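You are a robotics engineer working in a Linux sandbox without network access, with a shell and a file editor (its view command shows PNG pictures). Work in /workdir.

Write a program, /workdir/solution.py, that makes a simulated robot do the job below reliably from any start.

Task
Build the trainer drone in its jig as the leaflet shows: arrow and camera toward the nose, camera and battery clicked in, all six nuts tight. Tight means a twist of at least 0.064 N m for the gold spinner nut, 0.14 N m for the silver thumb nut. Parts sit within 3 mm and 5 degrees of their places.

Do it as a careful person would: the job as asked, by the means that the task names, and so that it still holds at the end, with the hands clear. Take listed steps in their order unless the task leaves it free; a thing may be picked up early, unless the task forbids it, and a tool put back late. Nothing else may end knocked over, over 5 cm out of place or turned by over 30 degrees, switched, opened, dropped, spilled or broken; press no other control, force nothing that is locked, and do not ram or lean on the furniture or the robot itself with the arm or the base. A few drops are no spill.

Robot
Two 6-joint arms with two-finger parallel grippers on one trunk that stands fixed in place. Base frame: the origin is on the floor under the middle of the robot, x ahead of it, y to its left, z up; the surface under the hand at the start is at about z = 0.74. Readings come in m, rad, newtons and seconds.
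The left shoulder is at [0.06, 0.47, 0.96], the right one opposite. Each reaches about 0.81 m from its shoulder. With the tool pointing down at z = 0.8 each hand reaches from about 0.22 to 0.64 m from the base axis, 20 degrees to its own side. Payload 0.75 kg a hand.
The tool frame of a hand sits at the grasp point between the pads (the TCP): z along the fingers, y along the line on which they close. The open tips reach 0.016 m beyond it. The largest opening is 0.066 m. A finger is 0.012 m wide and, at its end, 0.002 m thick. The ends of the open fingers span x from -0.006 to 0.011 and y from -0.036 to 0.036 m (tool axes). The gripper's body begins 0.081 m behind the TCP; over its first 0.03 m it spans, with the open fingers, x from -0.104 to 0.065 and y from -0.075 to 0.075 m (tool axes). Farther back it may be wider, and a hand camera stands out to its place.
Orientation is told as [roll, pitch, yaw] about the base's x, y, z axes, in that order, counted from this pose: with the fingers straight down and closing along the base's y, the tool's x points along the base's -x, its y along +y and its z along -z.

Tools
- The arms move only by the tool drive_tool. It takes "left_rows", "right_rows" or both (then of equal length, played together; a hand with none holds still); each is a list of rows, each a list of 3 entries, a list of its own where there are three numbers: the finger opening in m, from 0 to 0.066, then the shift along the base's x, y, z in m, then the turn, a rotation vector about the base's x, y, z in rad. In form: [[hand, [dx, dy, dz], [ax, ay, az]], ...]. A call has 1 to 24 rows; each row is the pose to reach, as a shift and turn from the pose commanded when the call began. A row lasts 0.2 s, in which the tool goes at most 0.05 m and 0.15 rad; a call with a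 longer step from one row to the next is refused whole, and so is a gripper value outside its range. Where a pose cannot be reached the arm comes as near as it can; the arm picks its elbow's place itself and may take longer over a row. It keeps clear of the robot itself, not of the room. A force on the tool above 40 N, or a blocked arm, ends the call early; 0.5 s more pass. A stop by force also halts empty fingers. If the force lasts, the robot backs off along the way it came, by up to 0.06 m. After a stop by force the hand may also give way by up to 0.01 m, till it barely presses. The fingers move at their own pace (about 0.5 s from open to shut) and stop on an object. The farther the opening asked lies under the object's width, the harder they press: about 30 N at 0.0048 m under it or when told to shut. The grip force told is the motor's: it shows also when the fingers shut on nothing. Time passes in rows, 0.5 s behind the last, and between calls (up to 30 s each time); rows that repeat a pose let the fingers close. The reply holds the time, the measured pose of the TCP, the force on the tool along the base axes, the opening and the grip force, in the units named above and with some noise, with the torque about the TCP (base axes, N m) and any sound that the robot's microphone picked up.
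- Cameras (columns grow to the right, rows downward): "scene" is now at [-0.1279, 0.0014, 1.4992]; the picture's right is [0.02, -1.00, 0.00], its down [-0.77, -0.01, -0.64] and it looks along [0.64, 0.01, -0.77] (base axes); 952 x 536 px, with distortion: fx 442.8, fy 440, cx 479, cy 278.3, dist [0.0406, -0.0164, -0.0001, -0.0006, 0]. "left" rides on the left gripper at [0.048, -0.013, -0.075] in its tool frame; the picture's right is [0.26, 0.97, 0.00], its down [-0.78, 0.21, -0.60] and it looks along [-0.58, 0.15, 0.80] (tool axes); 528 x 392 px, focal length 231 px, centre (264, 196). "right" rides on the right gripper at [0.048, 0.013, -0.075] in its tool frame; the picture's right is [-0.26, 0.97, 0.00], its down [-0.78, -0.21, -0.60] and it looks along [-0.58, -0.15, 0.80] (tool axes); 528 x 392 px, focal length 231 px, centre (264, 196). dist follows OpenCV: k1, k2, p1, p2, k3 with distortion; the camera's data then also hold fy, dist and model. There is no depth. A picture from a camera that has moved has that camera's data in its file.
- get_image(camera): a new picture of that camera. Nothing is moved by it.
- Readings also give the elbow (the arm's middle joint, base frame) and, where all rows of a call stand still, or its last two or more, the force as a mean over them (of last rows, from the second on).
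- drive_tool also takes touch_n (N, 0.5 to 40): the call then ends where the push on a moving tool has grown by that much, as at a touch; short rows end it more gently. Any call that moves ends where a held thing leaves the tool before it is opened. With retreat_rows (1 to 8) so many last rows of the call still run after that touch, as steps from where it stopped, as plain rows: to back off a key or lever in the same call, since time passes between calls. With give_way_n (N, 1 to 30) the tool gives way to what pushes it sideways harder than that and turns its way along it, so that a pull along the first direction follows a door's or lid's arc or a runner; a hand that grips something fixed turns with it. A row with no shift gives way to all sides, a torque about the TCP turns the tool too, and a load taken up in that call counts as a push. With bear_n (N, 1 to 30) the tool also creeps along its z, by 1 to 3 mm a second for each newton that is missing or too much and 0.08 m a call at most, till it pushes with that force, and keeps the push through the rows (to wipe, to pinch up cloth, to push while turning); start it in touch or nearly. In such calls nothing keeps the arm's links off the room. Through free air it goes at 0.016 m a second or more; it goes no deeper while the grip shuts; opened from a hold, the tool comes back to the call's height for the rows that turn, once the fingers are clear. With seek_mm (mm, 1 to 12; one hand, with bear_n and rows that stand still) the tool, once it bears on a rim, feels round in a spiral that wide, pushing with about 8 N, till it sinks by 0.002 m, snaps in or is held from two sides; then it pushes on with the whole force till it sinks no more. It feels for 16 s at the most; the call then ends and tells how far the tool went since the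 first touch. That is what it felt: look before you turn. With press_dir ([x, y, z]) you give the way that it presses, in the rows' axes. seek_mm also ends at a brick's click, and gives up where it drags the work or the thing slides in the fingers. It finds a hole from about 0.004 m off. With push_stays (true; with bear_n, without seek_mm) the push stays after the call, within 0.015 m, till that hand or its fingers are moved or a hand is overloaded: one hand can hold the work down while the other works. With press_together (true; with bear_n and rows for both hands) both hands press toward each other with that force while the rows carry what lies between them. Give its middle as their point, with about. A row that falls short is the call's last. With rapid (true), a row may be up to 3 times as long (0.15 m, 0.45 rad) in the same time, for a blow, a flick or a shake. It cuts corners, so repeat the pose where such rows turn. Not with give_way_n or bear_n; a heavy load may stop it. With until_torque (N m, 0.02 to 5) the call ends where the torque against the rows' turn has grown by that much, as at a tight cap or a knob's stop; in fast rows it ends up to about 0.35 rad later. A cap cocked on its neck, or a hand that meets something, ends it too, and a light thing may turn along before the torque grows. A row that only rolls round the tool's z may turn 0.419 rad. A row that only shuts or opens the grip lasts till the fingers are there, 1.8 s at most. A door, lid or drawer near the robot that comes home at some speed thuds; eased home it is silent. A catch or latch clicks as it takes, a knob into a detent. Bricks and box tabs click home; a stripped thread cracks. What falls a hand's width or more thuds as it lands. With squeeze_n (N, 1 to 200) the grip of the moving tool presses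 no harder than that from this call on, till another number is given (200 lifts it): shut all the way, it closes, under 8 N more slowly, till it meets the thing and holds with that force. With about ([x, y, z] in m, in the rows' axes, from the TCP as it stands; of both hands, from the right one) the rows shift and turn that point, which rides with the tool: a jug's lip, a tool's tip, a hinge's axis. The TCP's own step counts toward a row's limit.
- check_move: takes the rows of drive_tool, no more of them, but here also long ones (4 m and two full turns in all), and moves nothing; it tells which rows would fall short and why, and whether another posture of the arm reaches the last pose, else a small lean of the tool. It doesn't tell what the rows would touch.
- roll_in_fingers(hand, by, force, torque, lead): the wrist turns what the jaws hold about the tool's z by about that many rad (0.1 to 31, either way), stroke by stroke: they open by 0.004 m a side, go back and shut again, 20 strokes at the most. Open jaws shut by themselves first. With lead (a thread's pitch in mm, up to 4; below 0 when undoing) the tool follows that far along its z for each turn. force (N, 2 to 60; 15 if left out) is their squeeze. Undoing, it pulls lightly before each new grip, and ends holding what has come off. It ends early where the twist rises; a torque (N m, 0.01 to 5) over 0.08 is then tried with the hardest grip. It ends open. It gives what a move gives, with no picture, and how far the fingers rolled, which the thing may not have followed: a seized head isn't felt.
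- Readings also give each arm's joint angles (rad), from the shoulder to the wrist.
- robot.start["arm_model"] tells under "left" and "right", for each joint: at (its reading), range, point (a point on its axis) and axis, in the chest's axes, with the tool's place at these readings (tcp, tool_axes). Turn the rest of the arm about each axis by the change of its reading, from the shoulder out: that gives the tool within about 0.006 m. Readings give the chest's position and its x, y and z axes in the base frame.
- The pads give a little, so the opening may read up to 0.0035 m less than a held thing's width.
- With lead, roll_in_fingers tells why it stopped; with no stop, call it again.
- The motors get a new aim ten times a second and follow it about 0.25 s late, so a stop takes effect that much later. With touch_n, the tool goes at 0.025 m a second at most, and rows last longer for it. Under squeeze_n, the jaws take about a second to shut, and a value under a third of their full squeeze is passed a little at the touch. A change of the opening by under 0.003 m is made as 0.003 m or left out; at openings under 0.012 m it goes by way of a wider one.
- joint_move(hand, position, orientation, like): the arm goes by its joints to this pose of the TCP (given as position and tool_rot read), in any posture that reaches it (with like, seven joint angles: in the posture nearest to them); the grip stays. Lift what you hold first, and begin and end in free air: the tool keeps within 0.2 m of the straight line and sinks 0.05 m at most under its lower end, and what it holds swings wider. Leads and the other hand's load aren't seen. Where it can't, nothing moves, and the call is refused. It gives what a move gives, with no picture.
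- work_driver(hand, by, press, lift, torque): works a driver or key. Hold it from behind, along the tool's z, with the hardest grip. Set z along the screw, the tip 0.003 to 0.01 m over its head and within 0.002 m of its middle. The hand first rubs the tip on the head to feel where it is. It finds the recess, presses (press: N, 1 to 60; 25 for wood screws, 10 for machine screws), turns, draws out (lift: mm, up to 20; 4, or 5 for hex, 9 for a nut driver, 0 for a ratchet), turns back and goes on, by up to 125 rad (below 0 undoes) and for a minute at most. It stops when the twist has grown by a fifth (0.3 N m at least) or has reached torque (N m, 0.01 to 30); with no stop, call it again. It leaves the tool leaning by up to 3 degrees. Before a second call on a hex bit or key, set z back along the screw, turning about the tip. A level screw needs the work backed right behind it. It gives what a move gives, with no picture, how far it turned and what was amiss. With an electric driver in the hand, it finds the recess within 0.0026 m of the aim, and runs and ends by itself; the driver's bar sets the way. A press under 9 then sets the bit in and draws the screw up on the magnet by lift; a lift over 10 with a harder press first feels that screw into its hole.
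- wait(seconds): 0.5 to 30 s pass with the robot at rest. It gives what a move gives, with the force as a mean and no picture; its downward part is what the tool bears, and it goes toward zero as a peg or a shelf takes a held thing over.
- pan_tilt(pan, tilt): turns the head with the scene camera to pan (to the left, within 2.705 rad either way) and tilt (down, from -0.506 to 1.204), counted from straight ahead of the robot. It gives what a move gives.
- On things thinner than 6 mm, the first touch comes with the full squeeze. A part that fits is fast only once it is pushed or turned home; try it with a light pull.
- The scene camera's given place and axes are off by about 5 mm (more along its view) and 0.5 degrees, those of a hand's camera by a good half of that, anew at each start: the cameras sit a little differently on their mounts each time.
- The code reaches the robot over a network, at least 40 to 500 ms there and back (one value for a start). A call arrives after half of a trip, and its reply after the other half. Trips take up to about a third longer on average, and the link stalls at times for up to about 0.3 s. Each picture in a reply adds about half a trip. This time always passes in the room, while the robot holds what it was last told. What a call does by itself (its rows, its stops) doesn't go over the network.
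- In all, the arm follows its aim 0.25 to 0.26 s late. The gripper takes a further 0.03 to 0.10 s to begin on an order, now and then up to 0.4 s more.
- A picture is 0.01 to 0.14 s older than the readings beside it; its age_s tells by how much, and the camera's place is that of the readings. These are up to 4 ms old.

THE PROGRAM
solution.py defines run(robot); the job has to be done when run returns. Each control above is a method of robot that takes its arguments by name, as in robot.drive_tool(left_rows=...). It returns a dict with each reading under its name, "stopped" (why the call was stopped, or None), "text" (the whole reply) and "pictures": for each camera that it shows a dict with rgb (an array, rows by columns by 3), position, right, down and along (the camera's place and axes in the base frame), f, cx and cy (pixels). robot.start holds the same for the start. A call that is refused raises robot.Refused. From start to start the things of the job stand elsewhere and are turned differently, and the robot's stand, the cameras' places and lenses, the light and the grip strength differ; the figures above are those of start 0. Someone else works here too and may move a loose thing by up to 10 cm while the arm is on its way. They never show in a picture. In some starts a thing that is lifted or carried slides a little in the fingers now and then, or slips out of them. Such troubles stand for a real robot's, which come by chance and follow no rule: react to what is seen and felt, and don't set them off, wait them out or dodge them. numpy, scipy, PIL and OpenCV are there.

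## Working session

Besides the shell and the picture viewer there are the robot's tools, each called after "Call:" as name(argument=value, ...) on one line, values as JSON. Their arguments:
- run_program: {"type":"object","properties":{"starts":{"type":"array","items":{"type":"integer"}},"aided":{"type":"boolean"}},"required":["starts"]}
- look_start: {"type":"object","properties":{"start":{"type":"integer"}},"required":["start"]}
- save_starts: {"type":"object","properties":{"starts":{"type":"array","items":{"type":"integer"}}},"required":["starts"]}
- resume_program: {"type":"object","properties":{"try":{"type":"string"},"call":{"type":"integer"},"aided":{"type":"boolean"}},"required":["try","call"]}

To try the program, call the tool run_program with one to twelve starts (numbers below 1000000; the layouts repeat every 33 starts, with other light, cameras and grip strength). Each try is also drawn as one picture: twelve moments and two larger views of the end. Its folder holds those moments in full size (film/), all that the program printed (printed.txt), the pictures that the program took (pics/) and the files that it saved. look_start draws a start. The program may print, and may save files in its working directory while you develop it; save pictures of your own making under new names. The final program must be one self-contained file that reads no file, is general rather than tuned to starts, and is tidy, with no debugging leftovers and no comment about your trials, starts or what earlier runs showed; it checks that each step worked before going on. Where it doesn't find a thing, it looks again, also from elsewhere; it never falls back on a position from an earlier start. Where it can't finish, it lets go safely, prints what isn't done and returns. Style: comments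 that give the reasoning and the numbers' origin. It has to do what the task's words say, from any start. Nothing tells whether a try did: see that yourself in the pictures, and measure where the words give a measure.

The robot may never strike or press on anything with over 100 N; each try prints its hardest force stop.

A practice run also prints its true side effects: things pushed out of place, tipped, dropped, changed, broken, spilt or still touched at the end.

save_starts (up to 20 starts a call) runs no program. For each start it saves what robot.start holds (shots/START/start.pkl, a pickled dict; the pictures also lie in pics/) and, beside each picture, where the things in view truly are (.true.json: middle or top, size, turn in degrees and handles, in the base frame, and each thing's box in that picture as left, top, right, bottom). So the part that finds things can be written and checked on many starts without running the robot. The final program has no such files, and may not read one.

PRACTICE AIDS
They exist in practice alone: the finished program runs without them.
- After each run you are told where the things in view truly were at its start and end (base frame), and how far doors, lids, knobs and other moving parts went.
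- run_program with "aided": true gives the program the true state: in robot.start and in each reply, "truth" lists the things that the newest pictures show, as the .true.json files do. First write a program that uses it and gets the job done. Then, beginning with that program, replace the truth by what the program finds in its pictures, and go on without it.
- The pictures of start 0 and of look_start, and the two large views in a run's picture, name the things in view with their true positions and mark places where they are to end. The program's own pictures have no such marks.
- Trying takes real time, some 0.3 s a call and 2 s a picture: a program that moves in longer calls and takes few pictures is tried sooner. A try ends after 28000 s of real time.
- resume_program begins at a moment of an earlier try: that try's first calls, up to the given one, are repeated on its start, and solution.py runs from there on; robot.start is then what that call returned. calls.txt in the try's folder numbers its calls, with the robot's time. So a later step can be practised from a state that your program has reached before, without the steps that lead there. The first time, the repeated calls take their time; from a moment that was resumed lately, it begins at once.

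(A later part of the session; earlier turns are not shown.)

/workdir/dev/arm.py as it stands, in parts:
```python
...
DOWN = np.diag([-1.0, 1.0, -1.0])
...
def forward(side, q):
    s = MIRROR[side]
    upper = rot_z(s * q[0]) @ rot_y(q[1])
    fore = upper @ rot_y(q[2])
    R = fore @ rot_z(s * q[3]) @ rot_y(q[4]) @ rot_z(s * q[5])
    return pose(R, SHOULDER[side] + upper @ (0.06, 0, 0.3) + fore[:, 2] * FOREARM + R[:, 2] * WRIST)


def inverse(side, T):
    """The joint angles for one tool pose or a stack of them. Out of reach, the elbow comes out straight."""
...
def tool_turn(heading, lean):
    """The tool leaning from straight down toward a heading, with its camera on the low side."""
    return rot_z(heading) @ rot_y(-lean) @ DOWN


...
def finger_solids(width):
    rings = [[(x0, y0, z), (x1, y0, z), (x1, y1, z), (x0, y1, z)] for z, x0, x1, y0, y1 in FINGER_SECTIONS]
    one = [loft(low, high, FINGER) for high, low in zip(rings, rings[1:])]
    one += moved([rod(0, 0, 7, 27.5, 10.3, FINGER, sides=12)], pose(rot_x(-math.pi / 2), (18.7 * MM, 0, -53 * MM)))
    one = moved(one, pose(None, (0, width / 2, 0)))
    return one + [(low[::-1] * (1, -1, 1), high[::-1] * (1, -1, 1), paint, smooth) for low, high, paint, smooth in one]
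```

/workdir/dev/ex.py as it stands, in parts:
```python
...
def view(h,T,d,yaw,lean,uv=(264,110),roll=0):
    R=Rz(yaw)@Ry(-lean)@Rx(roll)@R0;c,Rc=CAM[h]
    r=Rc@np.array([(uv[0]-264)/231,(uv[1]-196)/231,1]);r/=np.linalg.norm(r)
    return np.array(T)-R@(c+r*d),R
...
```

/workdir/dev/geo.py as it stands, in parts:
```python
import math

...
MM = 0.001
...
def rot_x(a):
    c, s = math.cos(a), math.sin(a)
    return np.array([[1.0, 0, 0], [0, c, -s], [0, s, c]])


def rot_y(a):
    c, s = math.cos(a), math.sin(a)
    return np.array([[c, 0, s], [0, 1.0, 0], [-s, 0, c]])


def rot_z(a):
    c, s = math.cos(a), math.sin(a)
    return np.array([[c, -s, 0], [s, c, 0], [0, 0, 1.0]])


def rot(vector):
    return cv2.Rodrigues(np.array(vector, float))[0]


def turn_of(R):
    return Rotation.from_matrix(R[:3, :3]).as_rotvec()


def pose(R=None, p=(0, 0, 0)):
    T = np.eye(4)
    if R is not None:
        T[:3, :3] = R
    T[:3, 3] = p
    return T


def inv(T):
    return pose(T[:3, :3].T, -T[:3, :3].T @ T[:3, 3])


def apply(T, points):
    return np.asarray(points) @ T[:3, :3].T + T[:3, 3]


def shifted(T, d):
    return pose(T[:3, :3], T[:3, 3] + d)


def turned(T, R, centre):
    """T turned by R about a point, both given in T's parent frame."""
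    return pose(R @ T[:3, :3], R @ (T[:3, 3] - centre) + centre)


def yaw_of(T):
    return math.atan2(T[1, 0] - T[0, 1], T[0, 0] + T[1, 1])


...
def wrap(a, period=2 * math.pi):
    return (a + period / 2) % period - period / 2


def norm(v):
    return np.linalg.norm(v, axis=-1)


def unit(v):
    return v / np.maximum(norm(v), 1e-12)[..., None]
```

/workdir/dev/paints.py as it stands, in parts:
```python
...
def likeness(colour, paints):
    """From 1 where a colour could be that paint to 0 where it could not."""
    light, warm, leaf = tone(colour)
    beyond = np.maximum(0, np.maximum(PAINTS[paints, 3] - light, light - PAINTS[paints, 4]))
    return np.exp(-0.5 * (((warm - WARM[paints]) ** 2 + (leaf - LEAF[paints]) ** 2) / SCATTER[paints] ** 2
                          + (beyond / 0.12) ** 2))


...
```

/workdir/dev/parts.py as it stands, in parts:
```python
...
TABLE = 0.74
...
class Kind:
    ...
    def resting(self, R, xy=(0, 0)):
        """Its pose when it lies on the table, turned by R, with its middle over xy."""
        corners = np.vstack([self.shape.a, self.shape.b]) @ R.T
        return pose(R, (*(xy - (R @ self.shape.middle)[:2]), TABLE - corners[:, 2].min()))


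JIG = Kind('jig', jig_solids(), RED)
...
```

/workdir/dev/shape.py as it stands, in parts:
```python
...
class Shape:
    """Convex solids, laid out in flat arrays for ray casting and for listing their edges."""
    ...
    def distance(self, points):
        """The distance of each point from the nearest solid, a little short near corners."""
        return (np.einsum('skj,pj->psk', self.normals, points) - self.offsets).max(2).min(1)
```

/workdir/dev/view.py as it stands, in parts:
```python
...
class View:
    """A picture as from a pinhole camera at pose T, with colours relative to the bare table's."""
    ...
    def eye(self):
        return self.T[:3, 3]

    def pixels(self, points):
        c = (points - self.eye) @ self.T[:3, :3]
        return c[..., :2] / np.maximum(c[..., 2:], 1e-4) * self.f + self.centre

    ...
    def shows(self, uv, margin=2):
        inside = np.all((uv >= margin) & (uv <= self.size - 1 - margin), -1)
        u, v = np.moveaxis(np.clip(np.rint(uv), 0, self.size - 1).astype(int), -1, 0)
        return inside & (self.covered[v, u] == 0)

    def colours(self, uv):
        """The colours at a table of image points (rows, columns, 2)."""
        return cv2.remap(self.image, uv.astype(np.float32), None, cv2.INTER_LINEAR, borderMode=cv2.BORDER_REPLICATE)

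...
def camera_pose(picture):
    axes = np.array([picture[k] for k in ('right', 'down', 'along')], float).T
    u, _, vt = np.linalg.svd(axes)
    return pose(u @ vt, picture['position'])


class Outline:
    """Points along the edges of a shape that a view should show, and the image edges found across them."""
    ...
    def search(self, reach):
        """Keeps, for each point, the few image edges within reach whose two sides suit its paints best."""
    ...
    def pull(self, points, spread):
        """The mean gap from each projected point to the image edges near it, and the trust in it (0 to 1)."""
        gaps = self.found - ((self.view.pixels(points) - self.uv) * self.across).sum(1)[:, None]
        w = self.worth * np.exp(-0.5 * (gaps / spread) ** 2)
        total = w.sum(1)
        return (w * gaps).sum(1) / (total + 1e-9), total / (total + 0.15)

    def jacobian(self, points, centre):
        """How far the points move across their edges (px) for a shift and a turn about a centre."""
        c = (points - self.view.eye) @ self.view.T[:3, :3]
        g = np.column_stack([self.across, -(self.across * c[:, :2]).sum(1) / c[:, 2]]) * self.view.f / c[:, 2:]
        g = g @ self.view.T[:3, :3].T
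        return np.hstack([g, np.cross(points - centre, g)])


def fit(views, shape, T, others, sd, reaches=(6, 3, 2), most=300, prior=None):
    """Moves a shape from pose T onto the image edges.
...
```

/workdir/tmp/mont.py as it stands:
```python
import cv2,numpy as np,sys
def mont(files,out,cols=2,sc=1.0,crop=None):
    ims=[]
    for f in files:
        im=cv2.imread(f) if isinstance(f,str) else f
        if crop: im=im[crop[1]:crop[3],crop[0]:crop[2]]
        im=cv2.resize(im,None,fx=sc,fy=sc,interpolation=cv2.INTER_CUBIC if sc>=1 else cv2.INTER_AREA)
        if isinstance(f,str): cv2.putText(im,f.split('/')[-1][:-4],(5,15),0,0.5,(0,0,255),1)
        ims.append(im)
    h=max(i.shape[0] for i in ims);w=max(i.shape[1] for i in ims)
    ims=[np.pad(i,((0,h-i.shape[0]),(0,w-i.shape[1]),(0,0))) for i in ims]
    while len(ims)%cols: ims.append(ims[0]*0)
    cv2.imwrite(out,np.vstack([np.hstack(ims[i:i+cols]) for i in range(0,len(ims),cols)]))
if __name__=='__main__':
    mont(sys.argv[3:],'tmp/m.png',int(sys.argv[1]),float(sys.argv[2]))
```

View /workdir/tmp/m.png

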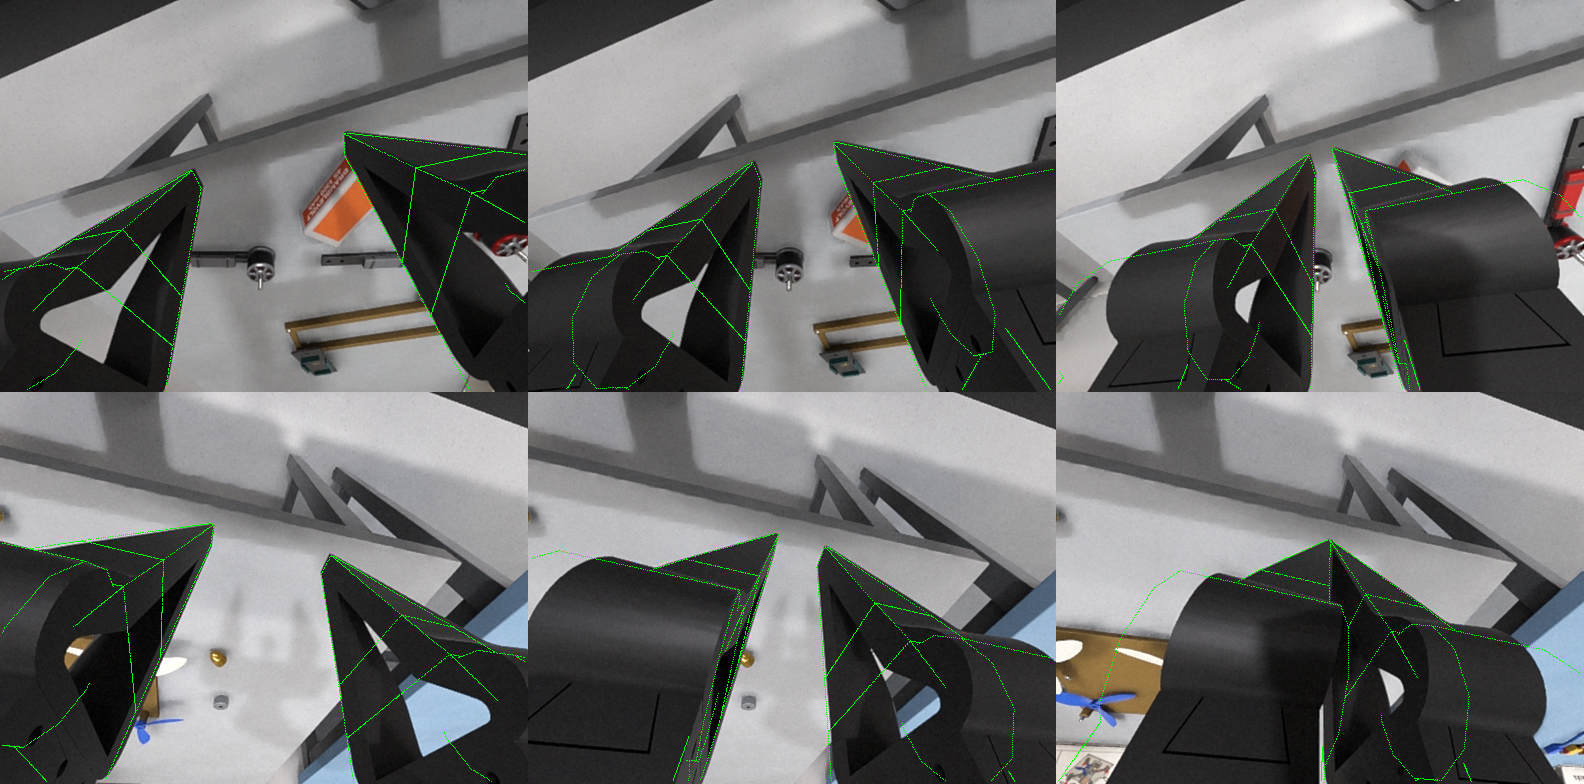

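```bash
cd /workdir; sed -i 's/rod(0, 0, 7, 27.5, 10.3, FINGER, sides=12)\], pose(rot_x(-math.pi \/ 2), (18.7 \* MM, 0, -53 \* MM))/rod(0, 0, 7, 26, 9.5, FINGER, sides=12)], pose(rot_x(-math.pi \/ 2), (17.5 * MM, 0, -52 * MM))/' dev/arm.py
cat > dev/find.py <<'E'
from arm import *
#--
BINS = 8


class Pattern:
    """The edges of a resting part as seen from above, round the spot that its key paint marks."""

    def __init__(self, kind, R):
        T = kind.resting(R)
        above = View({'rgb': np.zeros((2, 2, 3)), 'f': 3000.0, 'cx': 400.5, 'cy': 400.5}, 1, pose(DOWN, (0, 0, 2.5)))
        above.size, above.covered = np.array([800, 800]), np.zeros((800, 800), np.uint8)
        o = Outline(above, kind.shape, T, [], 400)
        vivid = np.where(o.paints == UNKNOWN, -1, SCATTER[o.paints] + 0.2 * abs(LIGHT[o.paints] - 1))
        paints = np.where(vivid[0] > vivid[1], *o.paints)
        # Edges are drawn by their weight, and every paint gets a share however little of it there is.
        share = np.cumsum(o.weight * (o.weight > 0.5) * (paints != UNKNOWN) / np.sqrt(np.bincount(paints)[paints]))
        k = np.searchsorted(share, (np.arange(64) + 0.5) / 64 * share[-1])
        points, keyed = apply(T, o.points[k]), paints[k] == kind.key
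        # Of several patches of the key paint, the one nearest its first edge is taken.
        first = points[np.argmax(keyed)]
        self.anchor = points[keyed & (norm(points - first) < 0.045)].mean(0)
        self.spot = points[keyed & (norm(points - first) < 0.045)] - self.anchor
        self.points, self.paints = points - self.anchor, paints[k]
        self.along = unit((kind.shape.b - kind.shape.a)[o.edge[k]]) @ R.T
        self.T, self.radius = shifted(T, -self.anchor), norm(self.points[:, :2]).max()
        upright = R[2, 2] > 0.9
        self.period = 2 * math.pi / (kind.fold or 1e6) if upright else 2 * math.pi


PATTERNS = {}


class Finder:
    """Tries a part at all places and turns in one view, with edges and paints smeared so that a near miss scores."""

    def __init__(self, view):
        self.view, self.cache = view, {}
        image = cv2.GaussianBlur(view.image, (0, 0), 0.7)
        gx, gy = (cv2.Sobel(image, -1, *d, scale=0.125) for d in ((1, 0), (0, 1)))
        xx, xy, yy = (gx * gx).sum(2), (gx * gy).sum(2), (gy * gy).sum(2)
        strength = (xx + yy) / (0.15 + image.mean(2)) ** 2
        strength = strength / (strength + 0.05 ** 2) * (view.covered == 0)
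        angle = np.arctan2(2 * xy, xx - yy)
        self.edges = np.stack([strength * np.maximum(0, np.cos(angle - 2 * math.pi * k / BINS)) ** 2
                               for k in range(BINS)]).astype(np.float32)

    def smeared(self, paint, reach):
        if (paint, reach) not in self.cache:
            disc = cv2.getStructuringElement(cv2.MORPH_ELLIPSE, (2 * reach + 1,) * 2)
            if paint is None:
                layers = np.stack([cv2.blur(cv2.dilate(e, disc), (3, 3)) for e in self.edges])
            else:
                layers = cv2.dilate(likeness(self.view.image, paint).astype(np.float32) * (self.view.covered == 0), disc)
            self.cache[paint, reach] = layers.astype(np.float16)
        return self.cache[paint, reach]

    def lookup(self, points):
        uv = self.view.pixels(points)
        u, v = np.moveaxis(np.clip(np.rint(uv), 0, self.view.size - 1).astype(int), -1, 0)
        return u, v, self.view.shows(uv, 0)

    def score(self, pattern, places, turns, reach):
        """The score of each place (rows) at each turn (columns); edges out of sight count for a little."""
        points = np.einsum('tij,pj->tpi', turns, pattern.points)
        u, v, shown = self.lookup(places[:, None, None] + points)
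        middle = places.mean(0) + points
        d = self.view.pixels(middle + MM * np.einsum('tij,pj->tpi', turns, pattern.along)) - self.view.pixels(middle)
        bins = np.rint(np.arctan2(d[..., 0], -d[..., 1]) * BINS / math.pi).astype(int) % BINS
        value = self.smeared(None, reach)[bins, v, u].astype(np.float32)
        for paint in np.unique(pattern.paints):
            k = pattern.paints == paint
            value[..., k] *= 0.15 + 0.85 * self.smeared(paint, reach)[v[..., k], u[..., k]].astype(np.float32)
        return np.where(shown, value, 0.25).mean(2)

    def guesses(self, kind, R, centre, span, count, lift=0.0):
        """The likeliest distinct poses of a kind that rests as R, with its key paint within span of a centre."""
        name = kind, R.round(3).tobytes()
        if name not in PATTERNS:
            PATTERNS[name] = Pattern(kind, R)
        pattern = PATTERNS[name]
        pixel = norm(self.view.eye - (*centre, TABLE)) / self.view.f
        step = max(1.5 * pixel, 0.035 * pattern.radius, 1.5 * MM)
        reach = int(np.clip(round(step / pixel), 1, 5))
        x, y = (np.arange(c - s, c + s, step) for c, s in zip(centre, np.broadcast_to(span, 2)))
        places = np.stack([*np.meshgrid(x, y), np.full((len(y), len(x)), pattern.anchor[2] + lift)], -1).reshape(-1, 3)
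        places = places[self.lookup(places)[2]]
        # Only the places that have edges of the key paint round them are worth turning the part on.
        a, r = np.arange(12) * math.pi / 6, np.resize(np.quantile(norm(pattern.spot[:, :2]), (0.3, 0.7)), 12)
        u, v, _ = self.lookup(places[:, None] + np.column_stack([r * np.cos(a), r * np.sin(a), 0 * a]))
        edge = self.smeared(None, reach).max(0)
        promise = (self.smeared(kind.key, reach + 1)[v, u].astype(np.float32) * edge[v, u]).mean(1)
        yaws = np.arange(0, pattern.period, 1.6 * step / pattern.radius)
        turns = np.array([rot_z(yaw) for yaw in yaws])
        order = np.argsort(-promise)[:20000 // len(yaws)]
        places = places[order[promise[order] > 0.12]]
        if not len(places):
            return []
        # Edge directions are worked out once for each patch of the table.
        patch = np.unique(np.rint(places[:, :2] / 0.06), axis=0, return_inverse=True)[1].ravel()
        scores = np.zeros((len(places), len(yaws)))
        for k in range(patch.max() + 1):
            scores[patch == k] = self.score(pattern, places[patch == k], turns, reach)
        found = []
        while len(found) < count and scores.max() > 0.3:
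            i, j = np.unravel_index(scores.argmax(), scores.shape)
            found.append((scores[i, j], pose(turns[j], places[i]) @ pattern.T))
            scores[np.ix_(norm(places - places[i]) < max(0.012, 0.3 * pattern.radius),
                          abs(wrap(yaws - yaws[j], pattern.period)) < 0.5)] = 0
        return found
E
cat > tmp/t18.py <<'E'
import sys;sys.path.insert(0,'dev')
from dbg import *;from find import *
import time
out={};ims=[]
for s in range(33):
    p=pickle.load(open(f'shots/{s}/start.pkl','rb'))['pictures']['scene'];v=View(p,1)
    g=np.stack([*np.meshgrid(np.linspace(.3,.65,30),np.linspace(-.4,.4,30)),np.full((30,30),.74)],-1);c=v.colours(v.pixels(g)).reshape(-1,3);l=c.mean(1);w=np.median(c[l>np.median(l)],0)
    v=View(p,w);t=time.time();G=Finder(v).guesses(JIG,np.eye(3),(0.45,0),(0.3,0.45),4);t1=time.time()
    r=[fit([v],JIG.shape,T,[],[.01,.01,.003,.02,.02,.1])+(sc,) for sc,T in G];T,m,n,sc=max(r,key=lambda x:x[1]);out[s]=T
    print(s,T[:2,3].round(3),round(np.degrees(yaw_of(T)),1),round(m,2),[(round(float(x[3]),2),round(float(x[1]),2)) for x in r],round(t1-t,2),round(time.time()-t1,2))
pickle.dump(out,open('tmp/jigs.pkl','wb'))
E
python3 tmp/t18.py
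```

```text
0 [ 0.507 -0.045] -0.1 0.7 [(0.8, 0.7), (0.49, 0.42), (0.48, 0.26), (0.47, 0.21)] 0.26 0.06
1 [0.457 0.108] -0.1 0.65 [(0.8, 0.65), (0.53, 0.26), (0.52, 0.25), (0.51, 0.26)] 0.26 0.06
2 [ 0.514 -0.104] 0.1 0.66 [(0.75, 0.66), (0.48, 0.21), (0.45, 0.24), (0.45, 0.39)] 0.24 0.06
3 [0.506 0.01 ] 0.5 0.72 [(0.85, 0.72), (0.5, 0.27), (0.49, 0.23), (0.48, 0.23)] 0.25 0.07
4 [ 0.506 -0.044] 0.0 0.66 [(0.73, 0.66), (0.48, 0.34), (0.47, 0.39), (0.44, 0.32)] 0.24 0.06
5 [ 0.458 -0.005] -0.1 0.66 [(0.77, 0.66), (0.53, 0.21), (0.5, 0.19), (0.49, 0.21)] 0.24 0.06
6 [ 0.548 -0.005] 0.1 0.68 [(0.74, 0.68), (0.52, 0.23), (0.48, 0.39), (0.46, 0.27)] 0.23 0.05
7 [ 0.515 -0.141] 0.1 0.68 [(0.74, 0.68), (0.48, 0.26), (0.46, 0.42), (0.46, 0.19)] 0.24 0.06
8 [0.514 0.002] 0.2 0.62 [(0.76, 0.62), (0.53, 0.28), (0.53, 0.2), (0.5, 0.17)] 0.24 0.06
9 [0.455 0.001] 0.4 0.71 [(0.79, 0.71), (0.53, 0.23), (0.48, 0.41), (0.48, 0.21)] 0.24 0.06
10 [0.495 0.   ] -0.2 0.67 [(0.73, 0.67), (0.45, 0.26), (0.43, 0.22), (0.43, 0.3)] 0.22 0.05
11 [ 0.549 -0.053] 0.1 0.66 [(0.75, 0.66), (0.49, 0.43), (0.48, 0.25), (0.48, 0.27)] 0.23 0.05
12 [ 0.505 -0.093] 0.3 0.65 [(0.8, 0.65), (0.54, 0.32), (0.52, 0.23), (0.52, 0.24)] 0.23 0.05
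13 [ 0.507 -0.069] -0.2 0.67 [(0.73, 0.67), (0.44, 0.4), (0.42, 0.28), (0.37, 0.27)] 0.22 0.05
14 [ 0.545 -0.048] 0.0 0.7 [(0.74, 0.7), (0.46, 0.42), (0.42, 0.24), (0.42, 0.25)] 0.23 0.05
15 [0.503 0.041] -0.2 0.71 [(0.79, 0.71), (0.48, 0.29), (0.47, 0.28), (0.46, 0.44)] 0.22 0.05
16 [ 0.45  -0.041] 0.4 0.68 [(0.76, 0.68), (0.52, 0.26), (0.49, 0.23), (0.48, 0.21)] 0.23 0.05
17 [0.497 0.049] 0.2 0.63 [(0.65, 0.63), (0.45, 0.29), (0.41, 0.29), (0.4, 0.19)] 0.22 0.05
18 [0.509 0.043] 0.0 0.62 [(0.67, 0.62), (0.42, 0.23), (0.42, 0.18), (0.41, 0.22)] 0.23 0.05
19 [ 0.509 -0.105] -0.6 0.61 [(0.66, 0.61), (0.47, 0.19), (0.46, 0.19), (0.44, 0.25)] 0.23 0.06
20 [ 0.505 -0.101] -0.1 0.62 [(0.65, 0.62), (0.45, 0.26), (0.44, 0.23), (0.43, 0.21)] 0.21 0.05
21 [0.451 0.011] 0.0 0.67 [(0.69, 0.67), (0.41, 0.2), (0.41, 0.4), (0.38, 0.21)] 0.23 0.05
22 [0.506 0.051] 0.4 0.67 [(0.79, 0.67), (0.5, 0.24), (0.5, 0.22), (0.49, 0.19)] 0.24 0.06
23 [0.506 0.155] 0.5 0.71 [(0.81, 0.71), (0.51, 0.32), (0.5, 0.45), (0.49, 0.26)] 0.23 0.06
24 [ 0.501 -0.007] -0.2 0.71 [(0.77, 0.71), (0.5, 0.22), (0.47, 0.42), (0.45, 0.26)] 0.23 0.06
25 [ 0.493 -0.002] 0.2 0.59 [(0.73, 0.59), (0.49, 0.18), (0.48, 0.19), (0.48, 0.18)] 0.24 0.06
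26 [0.455 0.002] 0.2 0.71 [(0.78, 0.71), (0.46, 0.42), (0.45, 0.33), (0.45, 0.15)] 0.24 0.06
27 [ 0.516 -0.105] -0.0 0.58 [(0.69, 0.58), (0.47, 0.3), (0.47, 0.28), (0.46, 0.38)] 0.23 0.05
28 [ 0.552 -0.007] -0.3 0.59 [(0.72, 0.59), (0.47, 0.26), (0.46, 0.39), (0.45, 0.24)] 0.23 0.05
29 [ 0.502 -0.057] -0.5 0.69 [(0.75, 0.69), (0.47, 0.41), (0.47, 0.25), (0.45, 0.19)] 0.25 0.06
30 [0.502 0.038] -0.2 0.6 [(0.71, 0.6), (0.46, 0.37), (0.46, 0.18), (0.43, 0.19)] 0.25 0.06
31 [ 0.502 -0.147] 0.1 0.64 [(0.77, 0.64), (0.56, 0.23), (0.52, 0.19), (0.52, 0.21)] 0.26 0.06
32 [ 0.494 -0.1  ] -0.1 0.59 [(0.72, 0.59), (0.49, 0.22), (0.48, 0.22), (0.47, 0.2)] 0.24 0.06
```

```bash
cd /workdir; cat > dev/hand.py <<'E'
from find import *
#--


class Trouble(Exception):
    """Something did not go as it should; the step is to be looked at afresh."""


def reachable(q):
    return np.all((q > LOWEST) & (q < HIGHEST), -1)


def between(A, B, share):
    return pose(rot(share * turn_of(B[:3, :3] @ A[:3, :3].T)) @ A[:3, :3], A[:3, 3] + share * (B[:3, 3] - A[:3, 3]))


def gap(A, B):
    """How far apart two poses are: in m, and in rad."""
    return norm(A[:3, 3] - B[:3, 3]), norm(turn_of(A[:3, :3] @ B[:3, :3].T))


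class Hand:
    """One arm, steered by where its tool truly is: the joints' readings plus their calibrated offsets."""

    def __init__(self, robot, side):
        self.robot, self.side = robot, side
        self.offsets, self.trim = np.zeros(6), np.zeros((3, 6))
        self.take(robot.start)
        self.opening = WIDEST
        self.aim = self.reading
        self.synced = False
        self.told_mount = self.mount = inv(self.reading) @ camera_pose(robot.start['pictures'][side])
        self.white = None

    def take(self, reply):
        side = self.side
        turn = Rotation.from_euler('xyz', reply[side + '_tool_rot']).as_matrix()
        self.reading = pose(turn @ DOWN, reply[side + '_position'])
        self.width, self.reply = reply[side + '_width'], reply

    @property
    def q(self):
        return inverse(self.side, self.reading) + self.offsets

    @property
    def T(self):
        return forward(self.side, self.q)

    def lag(self, q, way):
        """How far each joint comes to rest from its aim, after moving up (way 1), down (-1) or not at all (0).

        Sag and friction were measured in free air; the shoulder's both grow with the reach.
        """
        reach = norm(forward(self.side, q)[:2, 3] - SHOULDER[self.side][:2])
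        sag = np.array([0, 7 + 40 * reach, 5, -1, 0.5, 0]) / 1000
        friction = np.array([2.5, 11 + 18 * reach, 5, 2, 4.5, 2.2]) / 1000
        return sag - way * friction + self.trim[np.rint(way).astype(int), range(6)]

    def send(self, aims, **options):
        """Plays a list of aims for the joints. Returns why it was stopped, or None."""
        poses, last = [], self.aim
        for q in aims:
            T = forward(self.side, q - self.offsets)
            shift, turn = gap(T, last)
            # A row may take 0.05 m and 0.15 rad.
            rows = int(max(shift / 0.048, turn / 0.145)) + 1
            poses += [between(last, T, (k + 1) / rows) for k in range(rows)]
            last = T
        for first in range(0, len(poses), 24):
            chunk = poses[first:first + 24]
            rows = [[self.opening, (T[:3, 3] - self.aim[:3, 3]).tolist(), turn_of(T[:3, :3] @ self.aim[:3, :3].T).tolist()]
                    for T in chunk]
            self.take(self.robot.drive_tool(**{self.side + '_rows': rows}, **options))
            self.aim = chunk[-1]
            if self.reply['stopped']:
                print('STOP', self.side, self.reply['text'])
                self.lose_aim()
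                return self.reply['stopped']
        return None

    def lose_aim(self):
        """After a stop the robot's aim is not known; it can only lie within the joints' slack."""
        self.aim = forward(self.side, self.q - self.offsets - self.lag(self.q, np.zeros(6)))
        self.synced = False

    def sync(self, q=None):
        """A joint move, in free air, sets the robot's aim outright."""
        q = self.q if q is None else q
        aim = q - self.offsets - self.lag(q, np.zeros(6))
        T = forward(self.side, aim)
        self.take(self.robot.joint_move(hand=self.side, position=T[:3, 3].tolist(), like=np.insert(aim, 2, 0).tolist(),
                                        orientation=Rotation.from_matrix(T[:3, :3] @ DOWN).as_euler('xyz').tolist()))
        self.aim, self.synced = T, not self.reply['stopped']

    def follow(self, path, free=True, **options):
        """Takes the joints along a path, each aim leading by the joint's lag, and leaves them in the middle of
        their slack, where they don't creep. Free moves also refine the lags."""
        start, way, aims = self.q, np.zeros(6), []
        path = np.vstack([start, path])
        moves = np.ptp(path, axis=0) > 0.0008
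        for before, q in zip(path, path[1:]):
            way = np.where(moves & (abs(q - before) > 1e-5), np.sign(q - before), way)
            if not aims:
                aims.append(start - self.lag(start, 0.8 * way))
            aims.append(q - self.lag(q, way))
        stopped = self.send(aims + [aims[-1]] * 2 + [path[-1] - self.lag(path[-1], np.zeros(6))], **options)
        if free and not stopped and self.synced:
            gain = np.array([0.15, 0.35, 0.08, 0.08, 0.08, 0.08]) * (way != 0)
            self.trim[way.astype(int), range(6)] += gain * np.clip(self.q - path[-1], -0.01, 0.01)
        return stopped

    def line(self, goal, speed=0.1, start=None):
        """Joint angles along the straight way to a pose, row by row, slowing toward the end."""
        start = self.T if start is None else start
        shift, turn = gap(goal, start)
        rows = int(1.5 * max(shift, 0.2 * turn) / (0.2 * speed)) + 1
        shares = np.sin(np.arange(1, rows + 1) / rows * math.pi / 2)
        return inverse(self.side, np.array([between(start, goal, s) for s in shares]))

    def go(self, goal, speed=0.1, **options):
        return self.follow(self.line(goal, speed), **options)

    def swing(self, q, start=None):
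        """Joint angles along the way to q that turns all joints evenly."""
        start = self.q if start is None else start
        rows = int(np.max(abs(q - start) / (0.06, 0.06, 0.09, 0.12, 0.12, 0.125))) + 2
        return start + (q - start) * (np.arange(1, rows + 1) / rows)[:, None]

    def settle(self, goal, within, tries=5, point=(0, 0, 0), height=1.5 * MM):
        """Nudges the tool until a point that rides with it is near enough to its goal. Returns the miss across."""
        for k in range(tries + 1):
            miss = apply(self.T, point) - apply(goal, point)
            if (norm(miss[:2]) < within and abs(miss[2]) < height) or k == tries:
                return norm(miss[:2])
            if self.go(goal, 0.03):
                raise Trouble('the hand was stopped')

    def set_opening(self, opening, rows=4, **options):
        self.opening = float(np.clip(opening, 0, WIDEST))
        self.take(self.robot.drive_tool(**{self.side + '_rows': [[self.opening, [0, 0, 0], [0, 0, 0]]] * rows}, **options))
        if self.reply['stopped']:
            print('STOP', self.side, self.reply['text'])
            self.lose_aim()

    def look(self):
        return Shot(self, self.robot.get_image(camera=self.side)['pictures'][self.side])

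    def viewpoint(self, target, distance, R, uv=(264, 80)):
        """The tool's pose, turned by R, from which its camera shows a point at a pixel and a distance."""
        ray = unit(np.array([(uv[0] - 264) / 231, (uv[1] - 196) / 231, 1]))
        return pose(R, target - R @ apply(self.mount, ray * distance))


def table_colour(view):
    """The bare table fills most of the bench in any picture; the brighter half of it is out of the shadows."""
    grid = np.stack([*np.meshgrid(np.arange(0.28, 0.72, 0.01), np.arange(-0.5, 0.5, 0.01)), np.full((100, 44), TABLE)], -1)
    uv = view.pixels(grid)
    colours = view.colours(uv)[view.shows(uv)]
    light = colours.mean(1)
    return np.median(colours[light >= np.median(light)], 0) if len(light) > 100 else None


class Shot(View):
    """A hand camera's picture, with the fingers in it marked as covered."""

    def __init__(self, hand, picture):
        super().__init__(picture, 1.0)
        self.hand, self.width, self.white = hand, hand.width, 1.0
        self.joints = inverse(hand.side, self.T @ inv(hand.told_mount))
        self.fingers = Shape(finger_solids(hand.width))
        self.place()
        self.table = table_colour(self)
        if hand.white is not None:
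            self.balance(hand.white)

    def balance(self, white):
        self.image *= np.float32(self.white / white)
        self.white = white

    def place(self):
        """Works out the camera's pose by the hand's present calibration."""
        self.tool = forward(self.hand.side, self.joints + self.hand.offsets)
        self.T = self.tool @ self.hand.mount
        self.covered[:] = 0
        for low, high, _, _ in self.fingers.solids:
            uv = np.clip(self.pixels(apply(self.tool, np.vstack([low, high]))), -9999, 9999)
            cv2.fillConvexPoly(self.covered, cv2.convexHull(np.rint(uv).astype(np.int32)), 1)
        self.covered = cv2.dilate(self.covered, np.ones((5, 5), np.uint8))

    def bare(self, T=None):
        """The same picture with nothing marked as covered, for things that lie in front of the fingers."""
        view = copy.copy(self)
        view.covered, view.T = np.zeros_like(self.covered), self.T if T is None else T
        return view
E
sed -i 's/^import math$/import copy\nimport math/' dev/geo.py
cat > dev/calib.py <<'E'
from hand import *
from scipy.optimize import least_squares
#--
FLAT = np.array([0.01, 0.01, 0.002, 0.015, 0.015, 0.2])


def fit_mount(hand, shots):
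    """Finds where the camera truly sits from the outlines of the fingertips, which move by a known amount."""
    T, stiffness = np.eye(4), np.diag(1 / np.array([0.003] * 3 + [0.008] * 3) ** 2)
    for reach in (12, 8, 5, 3, 2):
        H, g = stiffness.copy(), -stiffness @ np.r_[T[:3, 3], turn_of(T)]
        for shot in shots:
            o = Outline(shot.bare(hand.told_mount), shot.fingers, T, [], 300)
            o.search(reach)
            points, spread = apply(T, o.points), max(0.6, 0.4 * reach)
            miss, trust = o.pull(points, spread)
            J = o.jacobian(points, T[:3, 3])
            # Only the straight last 34 mm of a finger are modelled well.
            w = trust * o.weight * (o.points[:, 2] > -18 * MM) * min(1.0, o.step / 6) / spread ** 2
            H += J.T @ (J * w[:, None])
            g += J.T @ (miss * w)
        d = np.linalg.solve(H, g)
        T = shifted(turned(T, rot(d[3:]), T[:3, 3]), d[:3])
    return inv(T) @ hand.told_mount


def fit_offsets(hands, sightings, jig):
    """Sets the joints' offsets so that all sightings of the jig agree, and returns the jig's pose.

    A sighting is a hand, its joints' readings and the jig's pose in the frame of its tool.
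    """
    def unpack(x):
        return pose(rot_z(x[2]), (x[0], x[1], TABLE)), {hand: x[3 + 6 * k:9 + 6 * k] for k, hand in enumerate(hands)}

    def misses(x):
        T, offsets = unpack(x)
        errors = [inv(T) @ forward(hand.side, q + offsets[hand]) @ seen for hand, q, seen in sightings]
        # A sighting is good to some 0.5 mm and 3 mrad. The large joints are off by a degree, the wrist by three.
        return np.concatenate([np.r_[E[:3, 3] / 0.0005, turn_of(E) / 0.003] for E in errors]
                              + [x[3:] / np.tile([0.03, 0.015, 0.02, 0.07, 0.07, 0.07], len(hands)),
                                 (x[:3] - first[:3]) / 0.02])

    first = np.r_[jig[:2, 3], yaw_of(jig), np.concatenate([hand.offsets for hand in hands])]
    x = least_squares(misses, first, x_scale=0.01).x
    x = least_squares(misses, x, x_scale=0.01, loss='soft_l1', f_scale=1.5).x
    jig, offsets = unpack(x)
    for hand in hands:
        hand.offsets = offsets[hand]
    fit_offsets.res = misses(x)[:6 * len(sightings)].reshape(-1, 6)
    return jig
E
cat > dev/x1.py <<'E'
from calib import *
import pickle,time
np.set_printoptions(precision=4,suppress=True,linewidth=200)
def park_q(h): return inverse(h.side,pose(tool_turn(0.3*MIRROR[h.side],0),SHOULDER[h.side]+[0.22,0.0,0.03]))
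def run(robot):
    hands=[Hand(robot,s) for s in('left','right')];D=dict(shots=[])
    rec=lambda h,p,tag:D['shots'].append((h.side,p,h.width,tag))
    def look(h,tag):
        o=robot.get_image(camera=h.side);p=o['pictures'][h.side];rec(h,p,tag);D.setdefault('truth',[]).append(o.get('truth'));return Shot(h,p)
    for h in hands: h.sync(park_q(h))
    robot.pan_tilt(pan=0,tilt=0.9)
    o=robot.get_image(camera='scene');p=o['pictures']['scene'];D['scene']=p;D['truth0']=o.get('truth')
    v=View(p,1.0);v=View(p,table_colour(v))
    jig=max((fit([v],JIG.shape,T,[],FLAT) for sc,T in Finder(v).guesses(JIG,np.eye(3),(0.45,0),(0.3,0.45),4)),key=lambda x:x[1])[0]
    S=[];c=jig[:3,3]+[0,0,0.02]
    try:
      for h in hands:
        s=MIRROR[h.side];rad=math.atan2(*(c-SHOULDER[h.side])[1::-1]);shots=[];seen=[]
        for k,(hd,ln,d,roll) in enumerate([(0,.45,.30,0),(-.7,.45,.26,.2),(-1.4,.2,.26,-.3),(0,.75,.24,0),(0,.3,.2,0),(.7,.45,.26,-.2),(1.4,.2,.26,.3),(.3,.9,.32,0)]):
            for extra in np.arange(0,1,0.05):
                R=rot((extra)*np.array([math.sin(rad),-math.cos(rad),0]))@rot_z(rad+s*hd)@rot_y(-ln)@rot_x(s*roll)@DOWN
                T=h.viewpoint(c,d,R,(264,90));q=inverse(h.side,T)
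                if reachable(q) and T[2,3]>0.86: break
            else: print('skip',k);continue
            h.opening=WIDEST if k not in(2,6) else 0.03
            h.follow(h.swing(q));sh=look(h,'jig');shots.append(sh)
            h.white=np.median([x.table for x in shots if x.table is not None],0)
            for x in shots: x.balance(h.white)
            G=[jig]+[T for sc,T in Finder(sh).guesses(JIG,np.eye(3),jig[:2,3],0.16,2)]
            T,m,n=max((fit([sh],JIG.shape,T,[],[.02]*3+[.08]*3,(10,6,3,2)) for T in G),key=lambda x:x[1])
            print(h.side,k,round(extra,2),round(m,2),int(n),(T[:3,3]-jig[:3,3])*1e3,((h.q-q)*1e3).round(0))
            if m>0.55:
                seen.append((sh.joints,inv(sh.T)@T));jig=fit_offsets(hands,S+[(h,q,h.mount@t) for q,t in seen],jig)
        h.mount=fit_mount(h,shots);S+=[(h,q,h.mount@t) for q,t in seen];jig=fit_offsets(hands,S,jig)
        print('mount',(h.mount@inv(h.told_mount))[:3,3]*1e3,turn_of(h.mount@inv(h.told_mount))*1e3,'off',h.offsets,'jig',jig[:2,3],yaw_of(jig));print(fit_offsets.res.std(0))
        h.opening=WIDEST
        for x in(0.26,0.35,0.44,0.53,0.62,0.72):
            for ln in np.arange(0,1.2,0.05):
                T=h.viewpoint(np.array([x,-s*0.36,TABLE]),0.27,tool_turn(0.2*s,ln),(264,70));q=inverse(h.side,T)
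                if reachable(q) and q[2]>0.8: break
            h.follow(h.swing(q));look(h,'survey')
        for x in(0.36,0.27):
            for ln in np.arange(0,1.2,0.05):
                T=h.viewpoint(np.array([x,-s*0.05,TABLE]),0.27,tool_turn(0.2*s,ln),(264,70));q=inverse(h.side,T)
                if reachable(q) and q[2]>0.8: break
            h.follow(h.swing(q));look(h,'survey')
        # precision test
        for (dx,ln) in((0.0,0.7),(-0.09,0.35)):
            G=pose(tool_turn(rad,ln),c+[dx,0,0.09])
            if not reachable(inverse(h.side,G)): continue
            h.follow(h.swing(inverse(h.side,shifted(G,[0,0,0.03]))));E=[]
            for k in range(3):
                h.go(shifted(G,[0,0,0.03]));h.go(G)
                for j in range(4):
                    E.append(np.r_[rot_z(-rad)@(h.T[:3,3]-G[:3,3]),turn_of(h.T@inv(G))]*1e3);h.go(G,0.03)
                h.go(shifted(G,[0,0,-0.004]),0.02);E.append(np.r_[rot_z(-rad)@(h.T[:3,3]-G[:3,3]+[0,0,.004]),turn_of(h.T@inv(G))]*1e3)
            D.setdefault('E',[]).append(np.array(E).reshape(3,5,6))
        h.follow(h.swing(park_q(h)))
      D['cal']={h.side:(h.offsets,h.mount,h.told_mount,h.white,h.trim) for h in hands};D['jig']=jig
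    finally: pickle.dump(D,open('d.pkl','wb'))
E
cat > solution.py <<'E'
import sys;sys.path.insert(0,'/workdir/dev')
import contextlib,time,x1
def run(robot):
  t=time.time()
  with contextlib.redirect_stdout(open('out.txt','w')): x1.run(robot)
  print('real',time.time()-t,time.process_time())
E
```

```text
(no output)
```

Call:
run_program(starts=[1], aided=true)

```text
start 1: the program ran to its end; ended at 261 s after 137 calls; force stops 0; side effects: none; picture: runs/009_start1/film.png
truly, at the start (base frame, m): bottom plate middle [0.621, 0.098, 0.767], turned 166.0 degrees; red motor arm middle [0.341, -0.112, 0.76], turned 0.0 degrees; red motor arm middle [0.311, -0.165, 0.76], turned 4.0 degrees; grey motor arm middle [0.29, -0.249, 0.76], turned -1.0 degrees; grey motor arm middle [0.438, -0.407, 0.76], turned -73.0 degrees; clamp plate middle [0.526, -0.166, 0.765], turned -86.0 degrees; autopilot board middle [0.276, 0.024, 0.748], turned -179.0 degrees; battery plate middle [0.572, -0.277, 0.753], turned -117.0 degrees; white propeller middle [0.404, 0.477, 0.764], turned 0.0 degrees; blue propeller middle [0.536, 0.479, 0.764], turned 0.0 degrees; white propeller middle [0.396, 0.364, 0.75], turned 16.0 degrees; blue propeller middle [0.536, 0.343, 0.764], turned 0.0 degrees; yellow camera middle [0.41, 0.234, 0.751], turned -64.0 degrees; silver thumb nut middle [0.399, 0.528, 0.746], turned -5.0 degrees; silver thumb nut middle [0.424, 0.29, 0.746], turned 68.0 degrees; trainer battery middle [0.582, -0.062, 0.756], turned 116.0 degrees
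truly, at the end (base frame, m): bottom plate middle [0.621, 0.098, 0.767], turned 166.0 degrees; red motor arm middle [0.341, -0.112, 0.76], turned 0.0 degrees; red motor arm middle [0.311, -0.165, 0.76], turned 4.0 degrees; grey motor arm middle [0.29, -0.249, 0.76], turned -1.0 degrees; grey motor arm middle [0.438, -0.407, 0.76], turned -73.0 degrees; clamp plate middle [0.526, -0.166, 0.765], turned -86.0 degrees; autopilot board middle [0.276, 0.024, 0.748], turned -179.0 degrees; battery plate middle [0.572, -0.277, 0.753], turned -117.0 degrees; white propeller middle [0.404, 0.477, 0.764], turned 0.0 degrees; blue propeller middle [0.536, 0.479, 0.764], turned 0.0 degrees; white propeller middle [0.396, 0.364, 0.75], turned 16.0 degrees; blue propeller middle [0.536, 0.343, 0.764], turned 0.0 degrees; yellow camera middle [0.41, 0.234, 0.751], turned -64.0 degrees; silver thumb nut middle [0.399, 0.528, 0.746], turned -5.0 degrees; silver thumb nut middle [0.424, 0.29, 0.746], turned 68.0 degrees; trainer battery middle [0.582, -0.062, 0.756], turned 116.0 degrees
real 79.2126317024231 6.443753739
```

```bash
cd /workdir; cat runs/009*/out.txt; python3 -c "
import pickle,numpy as np,glob
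np.set_printoptions(precision=1,suppress=True,linewidth=200)
D=pickle.load(open(glob.glob('runs/009*/d.pkl')[0],'rb'))
for E in D['E']: print(E[:,:,:3].reshape(3,15), E[:,:,3:].std((0,1)))
print(D['cal']['left'][4]*1e3)"
```

```text
left 0 0.0 0.66 1750 [  5.8298 -17.7665   1.7556] [ 0. -5.  5. -4.  1.  5.]
left 1 0.0 0.67 1387 [0.9919 1.3599 0.1672] [ 2. -4.  1. -0.  2.  3.]
left 2 0.25 0.66 1584 [-0.4021 -0.1757  0.8884] [ 0. -6.  4.  4.  1. -1.]
skip 3
left 4 0.0 0.68 1746 [ 0.4935  0.5435 -0.8059] [-0.  2. -1. -1. -2.  3.]
left 5 0.0 0.63 1674 [0.3207 1.1352 0.3315] [ 1. -4. -2. -1. -2.  2.]
left 6 0.25 0.62 1537 [ 1.3493 -0.8247 -0.0572] [ 0.  3. -2. -0.  4.  3.]
left 7 0.0 0.67 1497 [ 0.3788 -0.2407  0.4173] [ 1. -8. -1. -7. -7.  6.]
mount [-0.5879 -1.8398 -0.1669] [-1.7463  7.5067 -3.7018] off [-0.0013  0.0035 -0.003   0.0347  0.041   0.0474] jig [0.4434 0.0949] -0.007841293587418249
[1.2112 2.3536 0.4868 1.1643 1.2637 0.4735]
right 0 0.0 0.41 1667 [20.8489 -6.7834 -6.0045] [-0. -4.  5. -0.  4.  1.]
right 1 0.0 0.63 1417 [19.2885 -2.8925 -2.4843] [-0. -1.  3.  6.  3. -0.]
right 2 0.65 0.69 1583 [-1.2254  2.352   0.0826] [ 0. -2.  5.  1.  3. -0.]
right 3 0.0 0.59 1755 [ 3.3458  0.0749 -1.135 ] [-3. -7. -3.  9.  2. -6.]
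right 4 0.1 0.7 1853 [ 2.5163 -0.6454  1.4843] [  1.   4. -13.  -1.  13.  -1.]
right 5 0.0 0.7 1591 [ 2.6467 -1.0087  0.2435] [ 2. -4.  2. -2. -0.  0.]
right 6 0.65 0.67 1611 [2.747  2.3187 0.4644] [ 0. -7. 10. -3. -3. -1.]
right 7 0.0 0.64 1481 [-0.0626  0.7838  0.4556] [ -0.  -6.  -3. -13.  -4.  12.]
mount [-1.7376  1.8518 -0.915 ] [ 4.0914 -1.3463  4.5292] off [-0.0115 -0.0011 -0.0025  0.0688 -0.0211  0.0198] jig [0.4542 0.1072] 0.015238176956940403
[1.2158 1.7708 0.8731 1.7267 1.367  0.8421]
[[ 0.2 -0.2  0.7  0.2  0.4  0.1 -0.3  0.1  0.  -0.1 -0.3  0.4  0.5 -0.8  0.6]
 [-0.7 -0.3  0.6 -0.7 -0.2 -0.1 -0.1 -0.1  0.2 -0.2 -0.3  0.2 -0.2 -0.4 -0.7]
 [ 0.6 -0.4  0.7  0.6  0.2  0.7 -0.6  0.1  0.4  0.1 -0.1  0.5 -0.5  0.6 -0.8]] [1.9 1.9 2.1]
[[-0.7 -0.1 -0.1 -0.6  0.1  0.1 -1.5 -0.4 -0.4  0.2 -0.1  0.9 -0.9  0.1 -1.6]
 [ 0.1  0.  -0.5  0.  -0.  -0.8 -0.3 -0.1 -0.9 -0.5 -0.1 -0.6 -0.8  0.1 -1.5]
 [-0.9 -0.1  0.6 -1.2  0.3 -2.  -0.3  0.1 -0.5  0.4 -0.7  1.2 -0.4  0.5 -0.7]] [2.5 3.1 2.2]
[[ 0.6 -0.5  0.3 -0.2  0.2 -1.7 -0.8  0.1 -0.9 -0.1 -0.4  0.1  0.3 -0.   3.1]
 [ 1.1  0.6  3.7 -0.7  0.6 -1.3 -0.4  0.6 -1.  -0.8 -1.3 -3.9 -0.9  0.5  0.7]
 [-0.7 -0.2 -0.3 -0.4  0.2  1.3 -0.5 -0.3 -1.9  0.6  0.5 -0.3 -0.6  0.1 -0.7]] [3.5 2.2 2.5]
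[[ 0.   0.   0.   0.   0.   0. ]
 [ 0.5 -4.2 -0.5 -0.9  0.2  0.3]
 [-0.1 -5.   1.9 -0.2  1.4  1.5]]
```

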